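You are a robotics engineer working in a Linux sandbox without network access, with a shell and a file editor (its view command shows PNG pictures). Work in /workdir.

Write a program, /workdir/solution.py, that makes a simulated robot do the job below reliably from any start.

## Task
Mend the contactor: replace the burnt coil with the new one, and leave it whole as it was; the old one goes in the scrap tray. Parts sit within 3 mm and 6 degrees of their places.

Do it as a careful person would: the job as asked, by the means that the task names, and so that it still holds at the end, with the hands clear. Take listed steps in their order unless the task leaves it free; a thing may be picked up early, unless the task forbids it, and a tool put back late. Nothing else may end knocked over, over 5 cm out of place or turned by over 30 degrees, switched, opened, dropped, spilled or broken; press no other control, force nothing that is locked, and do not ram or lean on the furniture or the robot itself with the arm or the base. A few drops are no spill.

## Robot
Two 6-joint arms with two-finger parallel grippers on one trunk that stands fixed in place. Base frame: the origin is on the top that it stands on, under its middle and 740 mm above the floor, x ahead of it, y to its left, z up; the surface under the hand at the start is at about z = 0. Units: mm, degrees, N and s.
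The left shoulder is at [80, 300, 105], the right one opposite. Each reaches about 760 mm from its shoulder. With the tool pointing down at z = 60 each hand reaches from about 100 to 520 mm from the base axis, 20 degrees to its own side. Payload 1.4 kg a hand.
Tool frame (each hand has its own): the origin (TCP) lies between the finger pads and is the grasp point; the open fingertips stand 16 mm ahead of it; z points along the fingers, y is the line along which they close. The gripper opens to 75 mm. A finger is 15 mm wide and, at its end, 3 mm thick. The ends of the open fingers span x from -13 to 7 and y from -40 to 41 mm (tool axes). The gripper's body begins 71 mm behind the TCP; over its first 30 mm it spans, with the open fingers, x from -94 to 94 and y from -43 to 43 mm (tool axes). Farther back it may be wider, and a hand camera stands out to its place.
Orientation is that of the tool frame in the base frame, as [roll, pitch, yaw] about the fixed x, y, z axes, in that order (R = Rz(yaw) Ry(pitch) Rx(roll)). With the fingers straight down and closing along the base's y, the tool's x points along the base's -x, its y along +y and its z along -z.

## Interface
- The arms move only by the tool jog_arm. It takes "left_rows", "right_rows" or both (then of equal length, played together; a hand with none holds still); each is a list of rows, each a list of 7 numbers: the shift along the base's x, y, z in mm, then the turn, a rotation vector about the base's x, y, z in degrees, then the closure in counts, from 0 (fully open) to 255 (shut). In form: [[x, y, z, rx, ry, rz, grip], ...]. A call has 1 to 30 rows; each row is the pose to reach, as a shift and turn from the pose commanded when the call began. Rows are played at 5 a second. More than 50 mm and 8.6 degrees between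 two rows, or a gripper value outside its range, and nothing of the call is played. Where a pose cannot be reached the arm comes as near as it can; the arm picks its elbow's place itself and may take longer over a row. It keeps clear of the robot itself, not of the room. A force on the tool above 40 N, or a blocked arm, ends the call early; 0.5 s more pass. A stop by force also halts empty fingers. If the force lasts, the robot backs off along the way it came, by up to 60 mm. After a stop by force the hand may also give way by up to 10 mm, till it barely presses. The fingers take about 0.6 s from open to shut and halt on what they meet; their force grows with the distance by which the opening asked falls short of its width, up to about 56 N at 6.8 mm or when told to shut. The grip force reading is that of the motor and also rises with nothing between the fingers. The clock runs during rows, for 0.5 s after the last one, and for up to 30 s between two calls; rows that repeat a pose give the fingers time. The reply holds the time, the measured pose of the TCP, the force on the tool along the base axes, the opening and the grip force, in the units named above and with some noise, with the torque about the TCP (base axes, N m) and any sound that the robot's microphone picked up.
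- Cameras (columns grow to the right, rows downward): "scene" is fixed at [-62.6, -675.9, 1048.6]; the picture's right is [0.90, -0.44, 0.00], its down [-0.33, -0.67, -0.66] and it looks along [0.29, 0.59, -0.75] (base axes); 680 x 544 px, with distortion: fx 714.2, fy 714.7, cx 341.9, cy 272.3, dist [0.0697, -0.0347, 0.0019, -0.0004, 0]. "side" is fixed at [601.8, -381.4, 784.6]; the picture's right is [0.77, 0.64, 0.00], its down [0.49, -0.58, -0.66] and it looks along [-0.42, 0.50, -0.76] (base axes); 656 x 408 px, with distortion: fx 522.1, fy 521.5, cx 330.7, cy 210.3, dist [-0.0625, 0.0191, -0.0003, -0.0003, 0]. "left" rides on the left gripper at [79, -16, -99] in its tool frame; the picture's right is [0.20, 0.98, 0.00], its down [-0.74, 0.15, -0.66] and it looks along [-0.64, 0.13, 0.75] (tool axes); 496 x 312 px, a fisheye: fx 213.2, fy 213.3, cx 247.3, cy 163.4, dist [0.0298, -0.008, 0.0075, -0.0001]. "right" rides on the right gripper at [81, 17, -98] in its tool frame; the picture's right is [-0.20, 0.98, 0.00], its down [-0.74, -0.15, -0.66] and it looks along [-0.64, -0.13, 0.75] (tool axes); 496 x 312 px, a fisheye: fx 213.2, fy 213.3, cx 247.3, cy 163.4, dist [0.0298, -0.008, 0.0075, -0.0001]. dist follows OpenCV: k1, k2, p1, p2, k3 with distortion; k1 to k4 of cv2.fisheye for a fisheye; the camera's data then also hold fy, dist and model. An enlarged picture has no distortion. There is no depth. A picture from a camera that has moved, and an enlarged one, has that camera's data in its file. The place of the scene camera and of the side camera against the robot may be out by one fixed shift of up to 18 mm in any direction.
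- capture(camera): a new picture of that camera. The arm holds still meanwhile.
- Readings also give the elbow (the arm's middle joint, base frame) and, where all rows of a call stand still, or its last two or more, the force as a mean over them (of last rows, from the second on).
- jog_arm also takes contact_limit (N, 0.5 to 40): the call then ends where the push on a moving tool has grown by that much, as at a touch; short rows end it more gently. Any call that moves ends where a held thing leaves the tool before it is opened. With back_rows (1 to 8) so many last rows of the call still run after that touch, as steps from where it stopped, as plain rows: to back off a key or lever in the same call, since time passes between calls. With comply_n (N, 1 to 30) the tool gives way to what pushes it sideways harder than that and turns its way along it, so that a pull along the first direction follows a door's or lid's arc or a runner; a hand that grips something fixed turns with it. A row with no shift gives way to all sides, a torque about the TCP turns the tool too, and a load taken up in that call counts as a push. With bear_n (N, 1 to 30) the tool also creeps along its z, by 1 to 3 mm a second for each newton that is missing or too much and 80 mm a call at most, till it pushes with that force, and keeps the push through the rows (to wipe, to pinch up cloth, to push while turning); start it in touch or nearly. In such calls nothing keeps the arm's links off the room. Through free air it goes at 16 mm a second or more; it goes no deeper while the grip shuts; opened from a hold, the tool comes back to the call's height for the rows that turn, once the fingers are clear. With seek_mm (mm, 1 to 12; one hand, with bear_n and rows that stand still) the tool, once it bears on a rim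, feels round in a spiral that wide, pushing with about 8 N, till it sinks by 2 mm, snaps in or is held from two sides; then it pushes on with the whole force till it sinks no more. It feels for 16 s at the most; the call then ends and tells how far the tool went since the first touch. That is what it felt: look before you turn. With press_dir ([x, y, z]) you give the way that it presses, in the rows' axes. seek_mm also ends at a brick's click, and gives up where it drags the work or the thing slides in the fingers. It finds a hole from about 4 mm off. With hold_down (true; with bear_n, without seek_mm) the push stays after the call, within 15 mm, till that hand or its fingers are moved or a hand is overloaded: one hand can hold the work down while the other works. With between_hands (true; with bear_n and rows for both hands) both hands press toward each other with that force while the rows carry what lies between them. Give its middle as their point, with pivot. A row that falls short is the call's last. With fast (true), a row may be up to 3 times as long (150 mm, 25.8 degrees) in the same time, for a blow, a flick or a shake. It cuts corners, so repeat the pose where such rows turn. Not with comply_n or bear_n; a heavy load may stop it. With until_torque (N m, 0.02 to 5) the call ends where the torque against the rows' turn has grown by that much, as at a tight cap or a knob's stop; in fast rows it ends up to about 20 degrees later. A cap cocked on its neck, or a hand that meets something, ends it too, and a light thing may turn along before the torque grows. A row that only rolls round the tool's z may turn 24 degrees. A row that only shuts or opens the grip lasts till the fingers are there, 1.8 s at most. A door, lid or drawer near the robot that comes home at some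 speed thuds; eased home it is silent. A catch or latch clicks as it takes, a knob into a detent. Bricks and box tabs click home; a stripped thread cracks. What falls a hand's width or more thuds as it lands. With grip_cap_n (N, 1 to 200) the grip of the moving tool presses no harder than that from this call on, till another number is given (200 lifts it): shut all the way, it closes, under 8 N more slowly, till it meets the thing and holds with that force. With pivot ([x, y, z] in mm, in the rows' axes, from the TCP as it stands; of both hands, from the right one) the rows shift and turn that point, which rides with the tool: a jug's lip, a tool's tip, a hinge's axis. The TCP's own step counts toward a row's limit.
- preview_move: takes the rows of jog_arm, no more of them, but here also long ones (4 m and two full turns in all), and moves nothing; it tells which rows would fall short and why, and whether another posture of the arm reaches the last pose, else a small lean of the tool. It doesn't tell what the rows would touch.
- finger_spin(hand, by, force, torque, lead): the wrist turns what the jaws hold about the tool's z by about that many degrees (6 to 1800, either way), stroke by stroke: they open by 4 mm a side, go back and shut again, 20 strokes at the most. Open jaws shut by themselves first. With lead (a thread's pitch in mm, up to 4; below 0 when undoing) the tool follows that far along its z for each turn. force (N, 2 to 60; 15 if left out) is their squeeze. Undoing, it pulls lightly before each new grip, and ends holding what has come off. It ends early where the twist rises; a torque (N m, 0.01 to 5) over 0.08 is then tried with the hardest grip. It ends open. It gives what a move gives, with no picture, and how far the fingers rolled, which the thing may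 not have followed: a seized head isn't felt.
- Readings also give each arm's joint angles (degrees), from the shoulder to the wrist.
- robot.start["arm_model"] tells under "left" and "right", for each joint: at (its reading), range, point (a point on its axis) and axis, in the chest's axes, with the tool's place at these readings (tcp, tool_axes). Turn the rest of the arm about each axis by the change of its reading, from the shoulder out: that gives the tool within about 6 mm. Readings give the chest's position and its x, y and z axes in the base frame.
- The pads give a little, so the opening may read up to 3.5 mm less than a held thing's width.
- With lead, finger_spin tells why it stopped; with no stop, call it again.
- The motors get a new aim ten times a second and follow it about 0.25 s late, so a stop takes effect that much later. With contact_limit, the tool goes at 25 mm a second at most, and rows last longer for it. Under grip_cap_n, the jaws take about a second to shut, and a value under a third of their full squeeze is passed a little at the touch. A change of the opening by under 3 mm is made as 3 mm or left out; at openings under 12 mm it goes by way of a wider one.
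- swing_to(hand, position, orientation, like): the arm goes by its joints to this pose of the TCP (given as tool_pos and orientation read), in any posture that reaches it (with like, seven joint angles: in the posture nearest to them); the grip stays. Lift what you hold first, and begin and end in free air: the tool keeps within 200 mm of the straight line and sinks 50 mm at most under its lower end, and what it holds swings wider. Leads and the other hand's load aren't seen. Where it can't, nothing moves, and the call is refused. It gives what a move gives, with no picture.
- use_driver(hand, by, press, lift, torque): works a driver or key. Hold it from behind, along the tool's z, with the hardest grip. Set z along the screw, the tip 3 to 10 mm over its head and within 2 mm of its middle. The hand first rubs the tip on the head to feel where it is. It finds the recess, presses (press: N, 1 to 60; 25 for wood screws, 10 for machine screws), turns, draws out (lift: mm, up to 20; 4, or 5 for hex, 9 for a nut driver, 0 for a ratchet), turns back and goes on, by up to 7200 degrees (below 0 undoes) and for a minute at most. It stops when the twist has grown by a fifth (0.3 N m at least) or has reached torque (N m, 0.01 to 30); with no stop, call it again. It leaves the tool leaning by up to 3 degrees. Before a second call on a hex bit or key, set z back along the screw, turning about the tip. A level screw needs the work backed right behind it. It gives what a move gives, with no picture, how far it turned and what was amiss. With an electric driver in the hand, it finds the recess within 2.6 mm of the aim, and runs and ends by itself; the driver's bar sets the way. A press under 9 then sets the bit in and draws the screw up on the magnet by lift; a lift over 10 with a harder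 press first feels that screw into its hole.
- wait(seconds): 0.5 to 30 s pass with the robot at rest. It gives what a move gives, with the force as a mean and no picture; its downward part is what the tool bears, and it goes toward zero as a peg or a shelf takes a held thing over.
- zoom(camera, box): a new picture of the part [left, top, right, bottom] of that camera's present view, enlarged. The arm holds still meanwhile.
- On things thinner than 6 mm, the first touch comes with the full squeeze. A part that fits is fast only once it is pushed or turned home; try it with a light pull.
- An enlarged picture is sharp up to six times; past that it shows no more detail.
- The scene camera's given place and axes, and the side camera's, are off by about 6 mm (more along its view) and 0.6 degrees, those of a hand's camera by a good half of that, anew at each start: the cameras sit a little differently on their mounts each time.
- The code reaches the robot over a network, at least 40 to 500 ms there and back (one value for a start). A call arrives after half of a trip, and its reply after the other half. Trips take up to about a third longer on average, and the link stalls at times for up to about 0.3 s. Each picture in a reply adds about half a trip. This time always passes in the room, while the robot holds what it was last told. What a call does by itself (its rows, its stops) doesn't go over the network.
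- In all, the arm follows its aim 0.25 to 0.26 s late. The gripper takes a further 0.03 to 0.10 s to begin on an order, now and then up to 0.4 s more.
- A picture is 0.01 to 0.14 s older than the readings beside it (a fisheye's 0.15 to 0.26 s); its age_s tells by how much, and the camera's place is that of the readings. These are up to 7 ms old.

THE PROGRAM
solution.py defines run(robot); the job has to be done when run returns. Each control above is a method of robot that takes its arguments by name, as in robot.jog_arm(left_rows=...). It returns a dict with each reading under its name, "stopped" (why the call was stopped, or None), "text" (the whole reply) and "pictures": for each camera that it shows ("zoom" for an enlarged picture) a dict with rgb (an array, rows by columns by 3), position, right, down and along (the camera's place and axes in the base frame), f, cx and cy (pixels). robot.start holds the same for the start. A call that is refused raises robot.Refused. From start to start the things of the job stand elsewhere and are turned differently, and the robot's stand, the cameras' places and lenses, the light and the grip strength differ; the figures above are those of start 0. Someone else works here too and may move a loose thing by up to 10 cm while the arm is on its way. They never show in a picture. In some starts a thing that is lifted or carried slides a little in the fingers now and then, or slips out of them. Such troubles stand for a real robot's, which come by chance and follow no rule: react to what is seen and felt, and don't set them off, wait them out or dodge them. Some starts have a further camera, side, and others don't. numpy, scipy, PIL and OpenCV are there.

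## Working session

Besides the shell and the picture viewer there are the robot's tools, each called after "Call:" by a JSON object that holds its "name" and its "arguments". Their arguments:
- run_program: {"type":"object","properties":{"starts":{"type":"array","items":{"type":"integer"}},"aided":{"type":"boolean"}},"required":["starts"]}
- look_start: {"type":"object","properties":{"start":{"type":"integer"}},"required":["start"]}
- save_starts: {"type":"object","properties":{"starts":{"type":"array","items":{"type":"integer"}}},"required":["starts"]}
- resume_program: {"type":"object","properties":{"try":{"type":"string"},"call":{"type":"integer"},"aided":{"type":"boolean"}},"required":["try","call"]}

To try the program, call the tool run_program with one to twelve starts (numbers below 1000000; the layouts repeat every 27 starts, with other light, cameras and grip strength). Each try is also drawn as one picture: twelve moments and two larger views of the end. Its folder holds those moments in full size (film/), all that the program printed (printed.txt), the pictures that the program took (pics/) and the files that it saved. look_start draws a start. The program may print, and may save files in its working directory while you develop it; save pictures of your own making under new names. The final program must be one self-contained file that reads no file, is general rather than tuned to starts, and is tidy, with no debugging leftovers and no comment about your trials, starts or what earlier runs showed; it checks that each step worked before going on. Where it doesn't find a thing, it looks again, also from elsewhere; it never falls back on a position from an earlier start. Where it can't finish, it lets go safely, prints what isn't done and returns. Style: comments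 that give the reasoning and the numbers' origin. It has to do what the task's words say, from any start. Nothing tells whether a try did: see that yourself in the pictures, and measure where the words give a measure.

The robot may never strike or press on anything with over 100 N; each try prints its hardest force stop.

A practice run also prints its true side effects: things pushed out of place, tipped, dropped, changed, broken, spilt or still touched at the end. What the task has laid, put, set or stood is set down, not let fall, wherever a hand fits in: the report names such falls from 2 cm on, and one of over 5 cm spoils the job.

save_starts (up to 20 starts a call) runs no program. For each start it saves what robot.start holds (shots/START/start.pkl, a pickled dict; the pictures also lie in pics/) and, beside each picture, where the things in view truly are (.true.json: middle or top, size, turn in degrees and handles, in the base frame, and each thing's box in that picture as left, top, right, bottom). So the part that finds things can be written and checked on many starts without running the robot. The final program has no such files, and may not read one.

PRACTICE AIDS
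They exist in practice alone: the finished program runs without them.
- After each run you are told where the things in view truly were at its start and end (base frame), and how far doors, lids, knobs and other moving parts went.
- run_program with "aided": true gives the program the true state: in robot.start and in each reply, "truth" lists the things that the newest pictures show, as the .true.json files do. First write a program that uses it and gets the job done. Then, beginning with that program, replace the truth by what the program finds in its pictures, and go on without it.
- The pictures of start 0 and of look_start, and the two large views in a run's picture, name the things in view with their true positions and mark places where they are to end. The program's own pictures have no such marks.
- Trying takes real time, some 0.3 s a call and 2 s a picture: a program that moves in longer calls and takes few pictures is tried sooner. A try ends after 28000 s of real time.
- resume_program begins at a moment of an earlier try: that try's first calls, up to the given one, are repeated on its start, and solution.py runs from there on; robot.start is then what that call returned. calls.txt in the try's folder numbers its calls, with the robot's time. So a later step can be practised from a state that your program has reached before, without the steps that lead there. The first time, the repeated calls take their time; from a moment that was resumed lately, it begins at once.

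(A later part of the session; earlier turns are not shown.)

```bash
cd /workdir && ls && wc -l src/*.py dev2.py && cat solution.py && cat dev2.py
```

```text
__pycache__
ba.py
build.py
dev0.py
dev1.py
dev2.py
dims.json
dv.py
ed.py
kin.py
lib.py
meas.py
models.py
mont.py
mount.pkl
pics
rp.py
runs
shots
solution.py
src
start0
t1.py
t10.py
t11.py
t12.py
t13.py
t14.py
t15.py
t2.py
t3.py
t4.py
t5.py
t6.py
t7.py
t8.py
t9.py
v
vis.py
  186 src/a_geometry.py
  100 src/b_models.py
  214 src/c_vision.py
   81 src/d_kinematics.py
  191 src/e_hand.py
  207 src/f_bench.py
  215 src/g_planner.py
  339 src/h_job.py
   88 dev2.py
 1621 total
import sys;sys.path.insert(0,'/workdir')
from dev2 import *
_f=Fit.__init__
def f(self,view,shape,guess,*a,**k):
    if shape is SPRING: self.T,self.quality,self.count,self.information=guess,1,0,np.zeros((6,6))
    else: _f(self,view,shape,guess,*a,**k)
Fit.__init__=f
def run(robot):
    spy=Spy(robot);j=Job(spy);b=j.bench
    try:
        j.survey()
        for p in (b.cover,b.carrier,b.spring): j.bring(p,'table')
        h=j.busy;c=b.spring.T[:3,3];pics=[]
        for d,z,pi,yw in ((0,50,15,0),(60,50,25,0),(60,50,25,40),(60,50,25,-40),(0,80,0,0)):
            yw+=heading(h.tool@spin(0,180,0))*0
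            try: j.travel(h,h.joints_for(aimed(c+apply(spin(0,0,yw),[-d,0,z]),pi,yw)))
            except Trouble: continue
            v=h.zoom(apply(b.spring.T,SPRING.hull*1.3));pics.append((v,inv(v.T)@b.spring.T))
        pickle.dump(pics,open('spring.pkl','wb'))
        j.withdraw();b.sights.clear()
        for h in j.hands: j.view_from(h,0)
    except Trouble as e: print('TROUBLE',e)
    finally: spy.dump()
import sys,pickle,time,os,glob;sys.path.insert(0,'/workdir')
import lib
from lib import *
from dv import draw,mont,load,plot
np.set_printoptions(precision=2,suppress=True,linewidth=220)
LOG=[None];N=[0];CALLS=[];FITS=[];T0=[0]
def log(*a):
    if LOG[0]: print(f'[{N[0]}]',*a,file=LOG[0],flush=True)
NAMES={id(getattr(lib,n)):n for n in 'BASE COVER CARRIER NEW_COIL OLD_COIL SPRING TRAY WHOLE'.split()}
def lean_reply(r):
    r=dict(r);r['pictures']={k:{a:b for a,b in p.items() if a!='rgb'} for k,p in r.get('pictures',{}).items()};return r
class Spy:
    def __init__(s,rb):
        s.rb,s.start,s.Refused=rb,rb.start,rb.Refused;LOG[0]=open('log.txt','w')
    def __getattr__(s,name):
        f=getattr(s.rb,name)
        def g(**k):
            try: r=f(**k)
            except s.Refused as e: log('!! REFUSED',name,e,str(k)[:300]);raise
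            N[0]+=1;CALLS.append((name,k,lean_reply(r)));T0[0]=r.get('time',T0[0])
            extra=[l for l in r['text'].split('\n') if 'sound' in l or 'hear' in l]
            if r['stopped'] or extra: log(f'!! {name}',r['stopped'],extra)
            return r
        return g
    def dump(s): pickle.dump((lean_reply(s.start),CALLS),open('calls.pkl','wb'))
class End(BaseException): pass
class Replay:
    class Refused(Exception): pass
    def __init__(s,d,until=10**9,out=None):
        s.start,s.calls=pickle.load(open(d+'/calls.pkl','rb'));s.until=until;N[0]=0;LOG[0]=out;FITS.clear()
        rd=lambda f:cv2.imread(f)[:,:,::-1].copy()
        for c,p in s.start['pictures'].items(): p['rgb']=rd(f'{d}/pics/000_{c}.png')
        s.files=[f for f in sorted(glob.glob(d+'/pics/*.png'),key=lambda f:int(os.path.basename(f).split('_')[0])) if '/000_' not in f];s.rd=rd
    def __getattr__(s,name):
        def g(**k):
            if N[0]>=min(len(s.calls),s.until) or s.calls[N[0]][0]!=name: raise End()
            r=lean_reply(s.calls[N[0]][2]);N[0]+=1
            for p in r['pictures'].values(): p['rgb']=s.rd(s.files.pop(0))
            return r
        return g
KEEP=[False]
_fit=Fit.__init__
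def fit(self,view,shape,guess,spread,others=(),about=np.eye(4),wide=1):
    _fit(self,view,shape,guess,spread,others,about,wide)
    n=NAMES.get(id(shape),'fingers')
    log(f'    fit {n} q={self.quality:.2f} n={self.count} f={view.f:.0f} d={untwist(inv(guess)@self.T).round(1)}')
    if KEEP[0]: FITS.append(dict(call=N[0],name=n,view=view,shape=shape,guess=guess,T=self.T,q=self.quality,spread=spread,about=about,wide=wide,others=others))
Fit.__init__=fit
def show(f,scale=1,guess=False):
    im=draw(f['view'],[(f['shape'],f['guess' if guess else 'T'])],scale,f['others'])
    cv2.putText(im,f"{f['call']} {f['name']} {f['q']:.2f}",(4,16),0,.55,(0,0,255),2);return im
def chartpic(b,name=None):
    im=np.zeros(b.bare.shape+(3,),np.uint8);im[b.bare]=(180,120,60)
    for t in b.standing():
        m=t.distance(CELLS+(0,0,max(2,t.T[2,3]+1)))<0
        im[m]=im[m]//2+np.array((0,0,120) if t.name=='something' else (0,120,0),np.uint8)
    im=cv2.resize(im[::-1,::-1],None,fx=2,fy=2,interpolation=cv2.INTER_NEAREST)
    if name: cv2.imwrite(name,im)
    return im
def wrap(cls,name,after=None):
    f=getattr(cls,name)
    def g(self,*a,**k):
        d=' '.join(getattr(x,'name',x) if hasattr(x,'name') or isinstance(x,str) else '' for x in a)
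        if not after: log(f'> {name} {d} t={T0[0]}')
        try: r=f(self,*a,**k)
        except Trouble as e:
            if not getattr(e,'seen',0): e.seen=1;log(f'!! TROUBLE in {name}: {e}')
            raise
        if after: log(after(self,r,*a,**k))
        return r
    setattr(cls,name,g)
for n in 'take put find insert set_down press recover bring survey steer'.split(): wrap(Job,n)
def _st(h,r,goal,pace=0): return f'  straight {h.name[0]} to {goal[:3,3].round(1)} short {r.round(1)} F {h.force} w {h.width}'
wrap(Hand,'straight',_st)
wrap(Hand,'shut',lambda h,r,f:f'  shut w {h.width}')
wrap(Planner,'taking',lambda p,r,part,place:f'  taking {r[0].name} q={r[0].joints_for(part.T@r[1]).round()} grasp={untwist(r[1]@spin(0,180,0)).round()} w={r[2]}')
wrap(Planner,'leaving',lambda p,r,h,place:f'  leaving {r[0]} {untwist(r[1]).round()} q={h.joints_for(r[1]@inv(h.hold)).round()} hold={untwist(inv(h.hold)@spin(0,180,0)).round(1)}')
wrap(Planner,'route',lambda p,r,h,q:f'  route {h.name} n={len(r)} top={h.tool_at(r)[:,2,3].max():.0f}')
_is=Job.is_in
def is_in(self,part,place):
    r=_is(self,part,place)
    if place=='seat' and size(part.T[:2,3]-self.bench.base.T[:2,3])<20: log(f'  in seat {part.name} {r}',untwist(inv(like(part,self.bench.seat(part),part.T))@part.T).round(1))
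    return r
Job.is_in=is_in
_gb=lib.gap_between
def gb(*a):
    r=_gb(*a);log(f'    gap {r[0]:.2f} {r[1]:.2f}');return r
lib.gap_between=gb
```

```bash
cd /workdir && cat src/a_geometry.py src/b_models.py
```

```text
from functools import lru_cache

import cv2
import numpy as np
from scipy.spatial import ConvexHull
from scipy.spatial.transform import Rotation


# ----------------------------------------------------------------------------------------------
# Poses are 4 x 4 matrices, in mm; angles are in degrees.
# ----------------------------------------------------------------------------------------------

def pose(R=np.eye(3), p=(0, 0, 0)):
    T = np.eye(4)
    T[:3, :3], T[:3, 3] = R, p
    return T


def shift(x, y, z):
    return pose(p=(x, y, z))


def spin(x, y, z):
    """The turn by a rotation vector."""
    return pose(Rotation.from_rotvec([x, y, z], degrees=True).as_matrix())


def inv(T):
    return pose(T[:3, :3].T, -T[:3, :3].T @ T[:3, 3])


def apply(T, points):
    return np.asarray(points, float) @ T[:3, :3].T + T[:3, 3]


def twist(d):
    """The pose of a shift d[:3] and a rotation vector d[3:]."""
    return shift(*d[:3]) @ spin(*d[3:])


def untwist(T):
    return np.r_[T[:3, 3], Rotation.from_matrix(T[:3, :3]).as_rotvec(degrees=True)]


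def between(A, B):
    """Shift and rotation vector, both in the outer axes, that take pose A to pose B."""
    return np.r_[B[:3, 3] - A[:3, 3], untwist(pose(B[:3, :3] @ A[:3, :3].T))[3:]]


def moved(A, d):
    """The inverse of between()."""
    return pose(spin(*d[3:])[:3, :3] @ A[:3, :3], A[:3, 3] + d[:3])


def size(v):
    return float(np.linalg.norm(v))


def lean(T):
    """How far a pose's z stands from the vertical."""
    return float(np.degrees(np.arccos(np.clip(T[2, 2], -1, 1))))


def heading(T):
    return float(np.degrees(np.arctan2(T[1, 0] - T[0, 1], T[0, 0] + T[1, 1])))


def line(A, B, mm=8.0, degrees=4.0):
    """Poses at even steps from A (left out) to B."""
    d = between(A, B)
    n = int(max(1, np.ceil(size(d[:3]) / mm), np.ceil(size(d[3:]) / degrees)))
    k = np.arange(1, n + 1)[:, None] / n
    T = np.tile(np.eye(4), (n, 1, 1))
    T[:, :3, :3] = Rotation.from_rotvec(k * d[3:], degrees=True).as_matrix() @ A[:3, :3]
    T[:, :3, 3] = A[:3, 3] + k * d[:3]
    return T


class Solid:
    """A convex body of one colour: the hull of some points."""

    def __init__(self, points, colour, outlined=True):
        self.points, self.colour = np.array(points, float), np.array(colour, float)
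        hull = ConvexHull(self.points)
        faces = hull.equations
        same = np.abs(faces[:, None] - faces[None]).max(2) < 1e-5
        self.planes = faces[same.argmax(1) == np.arange(len(faces))]
        on = np.abs(self.points @ self.planes[:, :3].T + self.planes[:, 3]) < 1e-5
        self.edges = [(self.points[i], self.points[j]) for i in hull.vertices for j in hull.vertices
                      if outlined and i < j and (on[i] & on[j]).sum() >= 2]

    def placed(self, T):
        return Solid(apply(T, self.points), self.colour, bool(self.edges))


def both(a):
    return (-a, a)


def side(sign, a, b):
    return tuple(sorted((sign * a, sign * b)))


def block(x, y, z, colour, top=0.0, foot=0.0, outlined=True):
    """A box over these ranges, its top and foot chamfered by so much."""
    levels = {(z[0], foot), (z[0] + foot, 0), (z[1] - top, 0), (z[1], top)}
    return Solid([(a, b, h) for h, e in sorted(levels) for a in (x[0] + e, x[1] - e) for b in (y[0] + e, y[1] - e)],
                 colour, outlined)


def disc(x, y, radius, z, colour):
    a = np.radians(np.arange(12) * 30)
    return Solid([(x + radius * np.cos(t), y + radius * np.sin(t), h) for t in a for h in z], colour)


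class Shape:
    """Solids that move together, with sample points along their edges."""

    def __init__(self, solids, step=1.5, keep=None):
        self.solids = solids
        points, tangents = [np.zeros((0, 3))], [np.zeros((0, 3))]
        for a, b in (edge for solid in solids for edge in solid.edges):
            length = size(b - a)
            if length > 1.2:
                n = max(1, int(length / step))
                points.append(a + np.outer((np.arange(n) + 0.5) / n, b - a))
                tangents.append(np.tile((b - a) / length, (n, 1)))
        self.points, self.tangents = np.vstack(points), np.vstack(tangents)
        if keep is not None:
            wanted = keep(self.points)
            self.points, self.tangents = self.points[wanted], self.tangents[wanted]
        corners = np.vstack([solid.points for solid in solids])
        self.hull = corners[ConvexHull(corners).vertices]
        self.low, self.high = corners.min(0), corners.max(0)
        self.middle = (self.low + self.high) / 2

    def outline(self, T):
        """Points and tangents of the edges, for the shape at T in a camera's frame."""
        return apply(T, self.points), self.tangents @ T[:3, :3].T

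    def cast(self, origin, rays):
        """Depth, colour and normal of what each ray meets first."""
        depth, colour, normal = np.full(len(rays), np.inf), np.zeros((len(rays), 3)), np.zeros((len(rays), 3))
        for solid in self.solids:
            slope = rays @ solid.planes[:, :3].T
            slope[np.abs(slope) < 1e-12] = 1e-12
            t = -(solid.planes[:, :3] @ origin + solid.planes[:, 3]) / slope
            enter = np.where(slope < 0, t, -np.inf)
            face, enter = enter.argmax(1), enter.max(1)
            hit = (enter < np.where(slope > 0, t, np.inf).min(1)) & (enter > 0) & (enter < depth)
            depth[hit], colour[hit], normal[hit] = enter[hit], solid.colour, solid.planes[face[hit], :3]
        return depth, colour, normal


class Helix(Shape):
    """A coil of round wire about z. Its outline depends on where it is seen from."""

    def __init__(self, radius, wire, height, turns, colour):
        self.wire, self.colour = wire, np.array(colour, float)
        k = np.linspace(0, 1, int(turns * 90))
        a = 2 * np.pi * turns * k
        self.core = np.c_[radius * np.cos(a), radius * np.sin(a), wire + (height - 2 * wire) * k]
        along = np.gradient(self.core, axis=0)
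        self.points, self.tangents = self.core, along / np.linalg.norm(along, axis=1)[:, None]
        a = np.radians(np.arange(16) * 22.5)
        self.hull = np.array([((radius + wire) * np.cos(t), (radius + wire) * np.sin(t), h)
                              for t in a for h in (0, height)])
        self.low, self.high = self.hull.min(0), self.hull.max(0)
        self.middle = (self.low + self.high) / 2

    def outline(self, T):
        X, along = super().outline(T)
        out = np.cross(along, X)
        out *= self.wire / np.linalg.norm(out, axis=1)[:, None]
        return np.vstack([X + out, X - out]), np.vstack([along, along])

    def cast(self, origin, rays):
        length = np.linalg.norm(rays, axis=1)
        to = self.core - origin
        ahead = (rays / length[:, None]) @ to.T
        # The wire is taken as a string of beads, a little thinner so that it leaves its own outline free.
        hit = (to ** 2).sum(1) - ahead ** 2 < (0.93 * self.wire) ** 2
        depth = np.where(hit & (ahead > 0), ahead + self.wire, np.inf).min(1) / length
        return depth, np.tile(self.colour, (len(rays), 1)), np.zeros((len(rays), 3))


# ----------------------------------------------------------------------------------------------
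# The things of the job. Sizes are measured from enlarged pictures of the parts (to about 0.3 mm);
# colours are how they look in even light. Each part's origin is the middle of its foot, z up, and
# x runs as in the contactor, whose fault label lies towards -x.
# ----------------------------------------------------------------------------------------------

MAT = (105, 150, 185)
PLATE, YELLOW, BLACK, GREY, WHITE = (205, 205, 205), (225, 205, 60), (58, 58, 62), (160, 168, 178), (235, 235, 232)
IRON, RED, COPPER, BLUE, FINGER = (85, 95, 105), (215, 65, 60), (175, 85, 35), (60, 80, 220), (70, 70, 72)
STEEL = (165, 168, 170)
PRINT = 0.05  # a label is a very thin solid


def base_solids():
    """The bolted plate with the housing's lower half: rim, two guide walls, the fixed core."""
    solids = [block((-75, 60), both(65), (0, 8), PLATE, top=1.5),
              block((-70, -52), both(40), (8, 8 + PRINT), YELLOW),
              block(both(41.7), both(27.5), (8, 20), BLACK),
              block(both(6), both(10), (20, 46), IRON, top=1.5)]
    for s in (-1, 1):
        solids += [block(side(s, 39, 42), both(28), (20, 24), BLACK),
                   block(both(39), side(s, 25, 28), (20, 24), BLACK),
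                   block(side(s, 32.5, 38.5), both(24.5), (20, 64), BLACK, top=2),
                   block(side(s, 24, 31), both(10), (20, 46), IRON)]
        solids += [block(side(s, 26, 32.5), side(t, 10.6, 14.6), (20, 64), BLACK, top=1.4) for t in (-1, 1)]
    return solids


def cover_solids():
    solids = [block(both(42), both(28), (0, 70), GREY, top=0.8),
              block(both(22.5), both(28), (70, 89), WHITE, top=0.8),
              block(both(5.5), both(8), (89, 89 + PRINT), BLACK)]
    for s in (-1, 1):
        solids += [block(side(s, 42, 42 + PRINT), (y - 5, y + 5), (52, 60), BLACK) for y in (-17, 0, 17)]
        solids += [disc(s * 32.5, y, 5.75, (70, 70 + PRINT), BLACK) for y in (-17, 0, 17)]
        solids += [block(both(28), side(s, 28, 28 + PRINT), (23.5, 55.5), PLATE)]
    return solids


def carrier_solids():
    solids = [block(both(31), both(9.5), (14, 22.8), IRON),
              block(both(5.5), both(9.5), (0, 14), IRON, foot=2),
              block(both(16), both(20), (14, 46), RED, top=1.5, foot=1.5),
              block(both(3.5), both(5.8), (46, 50), BLUE)]
    for s in (-1, 1):
        solids += [block(side(s, 24, 31), both(9.5), (0, 14), IRON, foot=2)]
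        solids += [block(side(s, 16, 27), (y - 4, y + 4), (31, 32.5), COPPER) for y in (-13.5, 0, 13.5)]
    return solids


def coil_solids(bobbin, winding, label, terminal):
    a = np.radians(np.arange(25) * 15)
    solids = [block(both(19), both(23), z, bobbin) for z in ((0, 3), (25, 28))]
    solids += [Solid([(s * (12.1 + 6.5 * np.cos(t)), r * (15.2 + 6.5 * np.sin(t)), z)
                      for s in (-1, 1) for r in (-1, 1) for t in a[:7:2] for z in (3, 25)], winding)]
    solids += [block(both(6.6), both(10.6), z, 0.45 * np.array(bobbin)) for z in ((28, 28 + PRINT), (-PRINT, 0))]
    solids += [Solid([(r * np.cos(t), r * np.sin(t), z) for t in a[k:k + 2] for r in (16, 18.2) for z in (28, 31)],
                     bobbin) for k in range(24)]
    for s in (-1, 1):
        solids += [block(side(s, 18.6, 18.6 + PRINT), both(10), (9, 20), label),
                   block(both(4), side(s, 18.2, 22), (28, 28.3), terminal)]
    return solids


def tray_solids():
    solids = [block(both(64), both(49), (0, 3), YELLOW)]
    for s in (-1, 1):
        solids += [block(side(s, 64, 70), both(55), (0, 35), YELLOW), block(both(64), side(s, 49, 55), (0, 35), YELLOW)]
    return solids


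@lru_cache(maxsize=None)
def finger_shape(width):
    """Both fingers in the tool's frame at this opening. The pad's end runs from x = -7.5 to 4.6."""
    def section(s, z, thick):
        k, pad = (16 - z) / 51, width / 2 + 0.03 * (16 - z)
        front, back = 4.6 + 2.3 * k, -7.5 - 40.3 * k
        return [(front, s * pad, z), (back, s * pad, z), (front, s * (pad + thick), z),
                (back / 2, s * (pad + thick / 2), z)]
    solids = [Solid(section(s, *a) + section(s, *b), FINGER) for s in (-1, 1)
              for a, b in (((16, 3.6), (-10, 6.3)), ((-10, 6.3), (-45, 18.1)))]
    solids += [Solid(section(s, -45, 18.1) + section(s, -55, 23) + section(s, -66, 20), FINGER) for s in (-1, 1)]
    solids.append(block((-94, 0), both(45), (-101, -66), FINGER, outlined=False))
    return Shape(solids, keep=lambda p: (p[:, 2] > -36) & (np.abs(p[:, 2] + 10) > 0.01))


BASE = Shape(base_solids())
COVER = Shape(cover_solids())
CARRIER = Shape(carrier_solids())
NEW_COIL = Shape(coil_solids(WHITE, COPPER, YELLOW, (200, 165, 60)))
OLD_COIL = Shape(coil_solids((115, 80, 58), (55, 52, 52), (175, 120, 55), BLACK))
SPRING = Helix(14.1, 0.9, 20, 4, STEEL)
TRAY = Shape(tray_solids(), step=3)
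WHOLE = Shape(BASE.solids + [solid.placed(shift(0, 0, 24)) for solid in COVER.solids])
LEAFLET = Shape([Solid([(x, y, z) for x, z in ((-97, 0), (97, 0), (30, 265)) for y in both(210)], WHITE, False)])
# The robot's own mast and the plates under its arms, with 10 mm to spare.
STAND = Shape([disc(0, 0, 58, (0, 90), BLACK), disc(0, 0, 40, (90, 900), BLACK)]
              + [block((10, 110), side(s, 190, 410), (0, 20), BLACK) for s in (-1, 1)], step=100)
```

```bash
cd /workdir && cat src/c_vision.py src/d_kinematics.py
```

```text
# ----------------------------------------------------------------------------------------------
# Vision: a shape's edges are projected into a picture and drawn to the edges found there.
# ----------------------------------------------------------------------------------------------

class View:
    """A picture without distortion; T is the camera's pose, as well as it is known."""

    def __init__(self, picture):
        self.rgb, self.f = picture["rgb"], picture["f"]
        self.centre = np.array([picture["cx"], picture["cy"]])
        axes = np.array([picture["right"], picture["down"], picture["along"]]).T
        self.T = pose(Rotation.from_matrix(axes).as_matrix(), picture["position"])
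        self.smooth = cv2.GaussianBlur(self.rgb.astype(np.float32), (0, 0), 0.7)

    def pixels(self, X):
        return X[..., :2] / np.maximum(X[..., 2:], 1e-3) * self.f + self.centre

    def rays(self, uv):
        return np.c_[(uv - self.centre) / self.f, np.ones(len(uv))]

    def inside(self, uv, border=3):
        return ((uv > border) & (uv < np.array(self.rgb.shape[1::-1]) - 1 - border)).all(-1)

    def on_level(self, uv, z):
        """Where these pixels' rays cross the height z."""
        rays = self.rays(np.asarray(uv, float)) @ self.T[:3, :3].T
        return self.T[:3, 3] + rays * ((z - self.T[2, 3]) / np.minimum(rays[:, 2:], -1e-3))


class WideView(View):
    """A hand camera's whole picture, through its fisheye lens."""

    def __init__(self, picture):
        super().__init__(picture)
        self.dist = picture["dist"]

    def pixels(self, X):
        r = np.linalg.norm(X[..., :2], axis=-1, keepdims=True) + 1e-9
        angle = np.minimum(np.arctan2(r, X[..., 2:]), 1.5)
        return X[..., :2] / r * self.radius(angle) + self.centre

    def radius(self, angle):
        return self.f * angle * np.polyval([*self.dist[::-1], 1], angle ** 2)

    def rays(self, uv):
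        angles, r = np.linspace(0, 1.5, 100), np.linalg.norm(uv - self.centre, axis=1)[:, None] + 1e-9
        return np.c_[(uv - self.centre) / r * np.tan(np.interp(r, self.radius(angles), angles)), np.ones(len(uv))]

    def shows(self, X):
        """The lens's round picture ends about 65 degrees from its axis, and is poor beyond 60."""
        return self.inside(self.pixels(X)) & (X[..., 2] > 0.5 * np.linalg.norm(X, axis=-1))

    def box_for(self, X):
        """The box to enlarge so that these points show, as far as they lie within the lens's angle.

        An enlargement is the undistorted square round the box's corners, which towards the lens's rim is
        much wider than the box. So the box's sides are moved till its corners span just the points.
        """
        def sides(span):
            (left, top), (right, bottom), (x, y) = *span, span.mean(0)
            uv = self.pixels(np.array([(left, y, 1), (x, top, 1), (right, y, 1), (x, bottom, 1)]))
            return uv[range(4), [0, 1, 0, 1]].reshape(2, 2)
        flat = X[:, :2] / np.maximum(X[:, 2:], 1e-3)
        flat /= np.maximum(np.linalg.norm(flat, axis=1)[:, None] / np.tan(np.radians(60)), 1)
        wanted = sides(np.array([flat.min(0), flat.max(0)])) + [[-5], [5]]
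        box, limit = wanted.copy(), np.array(self.rgb.shape[1::-1])
        for _ in range(20):
            corners = self.rays(np.array([(u, v) for u in box[:, 0] for v in box[:, 1]]))[:, :2]
            box += 0.4 * (wanted - sides(np.array([corners.min(0), corners.max(0)])))
            low = np.clip(np.minimum(box[0], box.mean(0) - 12), 0, limit - 24)
            box = np.array([low, np.clip(box[1], low + 24, limit)])
        return [int(round(v)) for v in box.ravel()]


def trace(scene, rays):
    """Depth, colour, normal and index of what each ray meets; scene lists (shape, pose in the camera)."""
    depth, normal = np.full(len(rays), np.inf), np.zeros((len(rays), 3))
    colour, which = np.tile(np.array(MAT, float), (len(rays), 1)), np.full(len(rays), -1)
    for k, (shape, T) in enumerate(scene):
        corners = apply(T, shape.hull)
        near = np.arange(len(rays))
        if corners[:, 2].min() > 1:
            flat = corners[:, :2] / corners[:, 2:]
            near = np.flatnonzero(((rays[:, :2] >= flat.min(0)) & (rays[:, :2] <= flat.max(0))).all(1))
        if len(near) and corners[:, 2].max() > 1:
            d, c, n = shape.cast(inv(T)[:3, 3], rays[near] @ T[:3, :3])
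            first = d < depth[near]
            i = near[first]
            depth[i], colour[i], normal[i], which[i] = d[first], c[first], n[first] @ T[:3, :3].T, k
    return depth, colour, normal, which


def hue(colour):
    """Colour without its brightness; the added 30 keeps the grain of dark pixels out of it."""
    return (colour + 10) / (colour.sum(-1, keepdims=True) + 30)


class Edges:
    """The edge points of a shape that a view should show, with the colours due on their two sides."""

    def __init__(self, view, shape, T, others=()):
        scene = [(shape, T), *others]
        X, along = shape.outline(T)
        uv = view.pixels(X)
        tangent = view.pixels(X + 0.01 * along) - uv
        length = np.linalg.norm(tangent, axis=1)
        # An edge that points at the camera has no direction in the picture.
        i = np.flatnonzero((X[:, 2] > 20) & view.inside(uv) & (length > 0.002 * view.f / np.abs(X[:, 2])))
        i = i[trace(scene, view.rays(uv[i]))[0] > X[i, 2] - 0.35]
        normal = np.c_[-tangent[i, 1], tangent[i, 0]] / length[i, None]
        a, b = (trace(scene, view.rays(uv[i] + s * 0.8 * normal)) for s in (-1, 1))
        # It shows only where colour, facing or depth differ across it.
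        real = ((np.abs(a[1] - b[1]).max(1) > 1) | (np.linalg.norm(a[2] - b[2], axis=1) > 0.9)
                | (np.abs(np.minimum(a[0], 1e4) - np.minimum(b[0], 1e4)) > 5))
        self.view, self.X, self.uv, self.normal = view, X[i][real], uv[i][real], normal[real]
        before, after = a[1][real], b[1][real]
        # Shading changes brightness up to about twofold, so only a larger step has a sure sign.
        ratio = np.log(after.sum(1) / before.sum(1))
        self.brighter = np.sign(ratio) * (np.abs(ratio) > 0.75)
        step = hue(after) - hue(before)
        self.tint = step * (np.linalg.norm(step, axis=1) > 0.07)[:, None]
        self.sure = (self.brighter != 0) | self.tint.any(1)

    def __len__(self):
        return len(self.X)

    def candidates(self, reach, count):
        """Offsets (pixels, along the normal) and weights of the best edges within reach of each point."""
        s = np.arange(-reach - 2, reach + 3.0)
        tangent = np.c_[self.normal[:, 1], -self.normal[:, 0]]
        strip = 0
        for k in (-1.5, 0, 1.5):
            at = (self.uv[:, None] + s[:, None] * self.normal[:, None] + k * tangent[:, None]).astype(np.float32)
            strip = strip + cv2.remap(self.view.smooth, at[..., 0], at[..., 1], cv2.INTER_LINEAR,
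                                      borderMode=cv2.BORDER_REPLICATE) / 3
        slope = (strip[:, 2:] - strip[:, :-2]) / 2
        right = slope.sum(2) * self.brighter[:, None] >= 0
        right &= np.einsum("nsk,nk->ns", hue(strip[:, 2:]) - hue(strip[:, :-2]), self.tint) >= 0
        r = np.linalg.norm(slope, axis=2)
        a, b, c = r[:, :-2], r[:, 1:-1], r[:, 2:]
        # 2.5 grey levels a pixel is above the grain; from 6 on, more contrast adds little weight.
        strength = np.where((b >= a) & (b > c) & (b > 2.5) & right[:, 1:-1], b, 0)
        pick = np.arange(len(r))[:, None], np.argsort(-strength, axis=1)[:, :count]
        strength = strength[pick]
        fine = 0.5 * (a - c)[pick] / np.minimum((a - 2 * b + c)[pick], -1e-6) * (strength > 0)
        return pick[1] - reach + fine, strength / (strength + 6)

    def jacobian(self, T):
        """Pixels along each normal for a small twist of the frame T."""
        X, n = self.X, self.normal
        g = self.view.f * np.c_[n / X[:, 2:], -(n * X[:, :2]).sum(1) / X[:, 2] ** 2]
        return np.c_[g @ T[:3, :3], np.radians(np.cross(X - T[:3, 3], g)) @ T[:3, :3]]


class Fit:
    """The pose T of a shape in a camera's frame, from a guess and the spread of its error.

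    The spread is six standard deviations (or a 6 x 6 root of the covariance) for the shift and turn
    of the frame `about`, which is given in the shape's own frame. quality is the share of the edges
    that were found where the result puts them.
    """

    def __init__(self, view, shape, guess, spread, others=(), about=np.eye(4), wide=1):
        root = np.diag(spread) if np.ndim(spread) == 1 else np.asarray(spread)
        frame0 = frame = guess @ about
        self.T, self.quality, self.count, self.information = guess, 0.0, 0, np.zeros((6, 6))
        for reach in [None] * wide + [8, 4]:
            edges = Edges(view, shape, frame @ inv(about), others)
            if len(edges) < 12:
                self.quality = 0.0
                return
            plain = edges.jacobian(frame)
            self.J, self.prior = plain @ root, np.linalg.solve(root, untwist(inv(frame0) @ frame))
            # Neighbouring points share their errors, so they count as 120 independent ones at most.
            self.share = min(1, 120 / len(edges))
            if reach is None:
                u = self.search(edges)
            else:
                self.offsets, self.weights = edges.candidates(reach, 3)
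                u, _, weight, found = self.refine(np.zeros(6), reach / 3, 0.9)
                judged = edges.sure if edges.sure.sum() >= 30 else np.ones(len(edges), bool)
                self.quality, self.count = float((found[judged] > 0.15).mean()), len(edges)
                self.information = plain.T @ (plain * weight[:, None])
            frame = frame @ twist(root @ u)
            self.T = frame @ inv(about)

    def refine(self, u, first, last):
        """Least squares with soft matches, whose width in pixels shrinks from first to last."""
        for width in np.geomspace(first, last, 8):
            match = self.weights * np.exp(-0.5 * ((self.offsets - (self.J @ u)[:, None]) / width) ** 2)
            total = match.sum(1)
            weight = total / (total + 0.1) * self.share / width ** 2
            aim = (match * self.offsets).sum(1) / (total + 1e-9)
            u = np.linalg.solve(self.J.T @ (self.J * weight[:, None]) + np.eye(6),
                                self.J.T @ (weight * aim) - self.prior)
        found = match.max(1)
        return u, found.sum() * self.share - 0.5 * ((u + self.prior) ** 2).sum(), weight, found

    def search(self, edges):
        """Scores many poses within the spread and refines the best, so that a near edge cannot trap the fit."""
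        reach = int(np.clip(2.5 * np.linalg.norm(self.J, axis=1).max(), 6, 60))
        self.offsets, self.weights = edges.candidates(reach, 8)
        random = np.random.default_rng(0)
        trials = 1.2 * random.normal(size=(3000, 6))
        trials[0] = 0
        width, some = max(1.5, reach / 10), random.permutation(len(edges))[:300]
        grid = np.arange(-reach - 1, reach + 2)
        table = (self.weights[some, :, None] * np.exp(-0.5 * ((grid - self.offsets[some, :, None]) / width) ** 2)).max(1)
        table[:, [0, -1]] = 0
        at = np.clip(np.rint(trials @ self.J[some].T).astype(int) + reach + 1, 0, len(grid) - 1)
        best = np.argsort(-table[np.arange(len(some)), at].sum(1))[:20]
        return max((self.refine(trials[k], width, 1.2) for k in best), key=lambda r: r[1])[0]


# ----------------------------------------------------------------------------------------------
# An arm: a turntable, three parallel joints and a two-joint wrist, so it can be solved in closed form.
# ----------------------------------------------------------------------------------------------

def signed_angle(a, b, axis):
    """The turn about the axis that takes a towards b (radians); any of them may be an array of vectors."""
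    along = (a * axis).sum(-1) * (b * axis).sum(-1)
    return np.arctan2((np.cross(a, b) * axis).sum(-1), (a * b).sum(-1) - along)


def rotations(axis, angle):
    return Rotation.from_rotvec(axis * angle[:, None]).as_matrix()


class Kinematics:
    """Joint angles and tool poses in the base frame; one of them or an array at a time."""

    def __init__(self, start, name):
        model, chest = start["arm_model"][name], np.array(start["chest position"])
        real = np.linalg.norm(model["axis"], axis=1) > 0.5  # one of the seven listed joints is a blank
        self.at, self.limits = np.array(model["at"])[real], np.array(model["range"])[real]
        self.points, axes = np.array(model["point"])[real] + chest, np.array(model["axis"])[real]
        self.axes = axes / np.linalg.norm(axes, axis=1)[:, None]
        self.tool = pose(Rotation.from_matrix(np.array(model["tool_axes"]).T).as_matrix(), model["tcp"] + chest)
        # The last two axes meet in the wrist's middle, which lies in the arm's upright plane.
        self.wrist = self.points[5] + self.axes[5] * (self.axes[5] @ (self.points[4] - self.points[5]))
        self.points[4] = self.wrist
        self.normal = self.axes[1]
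        self.outward = np.cross(self.normal, (0, 0, 1))

    def links(self, q):
        """How each of the six links has moved from where the model lists it."""
        T, moves = np.eye(4), []
        for point, axis, angle in zip(self.points, self.axes, np.radians(np.atleast_2d(q) - self.at).T):
            step = np.tile(np.eye(4), (len(angle), 1, 1))
            step[:, :3, :3] = rotations(axis, angle)
            step[:, :3, 3] = point - step[:, :3, :3] @ point
            T = T @ step
            moves.append(T)
        return moves

    def forward(self, q):
        return (self.links(q)[-1] @ self.tool).reshape(np.shape(q)[:-1] + (4, 4))

    def joints(self, tools):
        """Joint angles, nan where too far. Two more rounds take out what the model's rounded figures leave."""
        aims = wanted = np.reshape(tools, (-1, 4, 4))
        for _ in range(2):
            q = self.solve(aims)
            near = ~np.isnan(q).any(1)
            aims = aims.copy()
            if near.any():
                aims[near] = aims[near] @ np.linalg.inv(self.forward(q[near])) @ wanted[near]
        return self.solve(aims).reshape(np.shape(tools)[:-2] + (6,))

    def solve(self, tools):
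        up, foot = np.array([0.0, 0, 1]), self.points[0]
        R = tools[:, :3, :3] @ self.tool[:3, :3].T
        wrist = tools[:, :3, 3] + R @ (self.wrist - self.tool[:3, 3])
        swing = signed_angle(self.wrist - foot, wrist - foot, up)
        back = rotations(up, -swing)
        R, level = back @ R, np.einsum("nij,nj->ni", back, wrist - foot) + foot
        roll_axis = R @ self.axes[5]
        tip = signed_angle(self.axes[5], roll_axis, self.normal)
        tipped = rotations(self.normal, tip)
        yaw_axis = tipped @ self.axes[4]
        yaw = signed_angle(tipped @ self.axes[5], roll_axis, yaw_axis)
        roll = signed_angle(rotations(yaw_axis, yaw) @ tipped @ self.axes[4], R @ self.axes[4], roll_axis)

        def flat(v):
            """In the arm's plane, as a complex number whose angle grows with the parallel joints."""
            return v @ self.outward - 1j * v[..., 2]
        upper, fore = flat(self.points[2] - self.points[1]), flat(self.points[3] - self.points[2])
        reach = flat(level - tipped @ (self.wrist - self.points[3]) - self.points[1])
        with np.errstate(invalid="ignore"):
            bend = np.arccos((abs(reach) ** 2 - abs(upper) ** 2 - abs(fore) ** 2) / (2 * abs(upper) * abs(fore)))
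            elbow = bend - np.angle(fore / upper)
            shoulder = np.angle(reach / (upper + fore * np.exp(1j * elbow)))
        return self.at + np.degrees(np.c_[swing * self.axes[0, 2], shoulder, elbow, tip - shoulder - elbow, yaw, roll])
```

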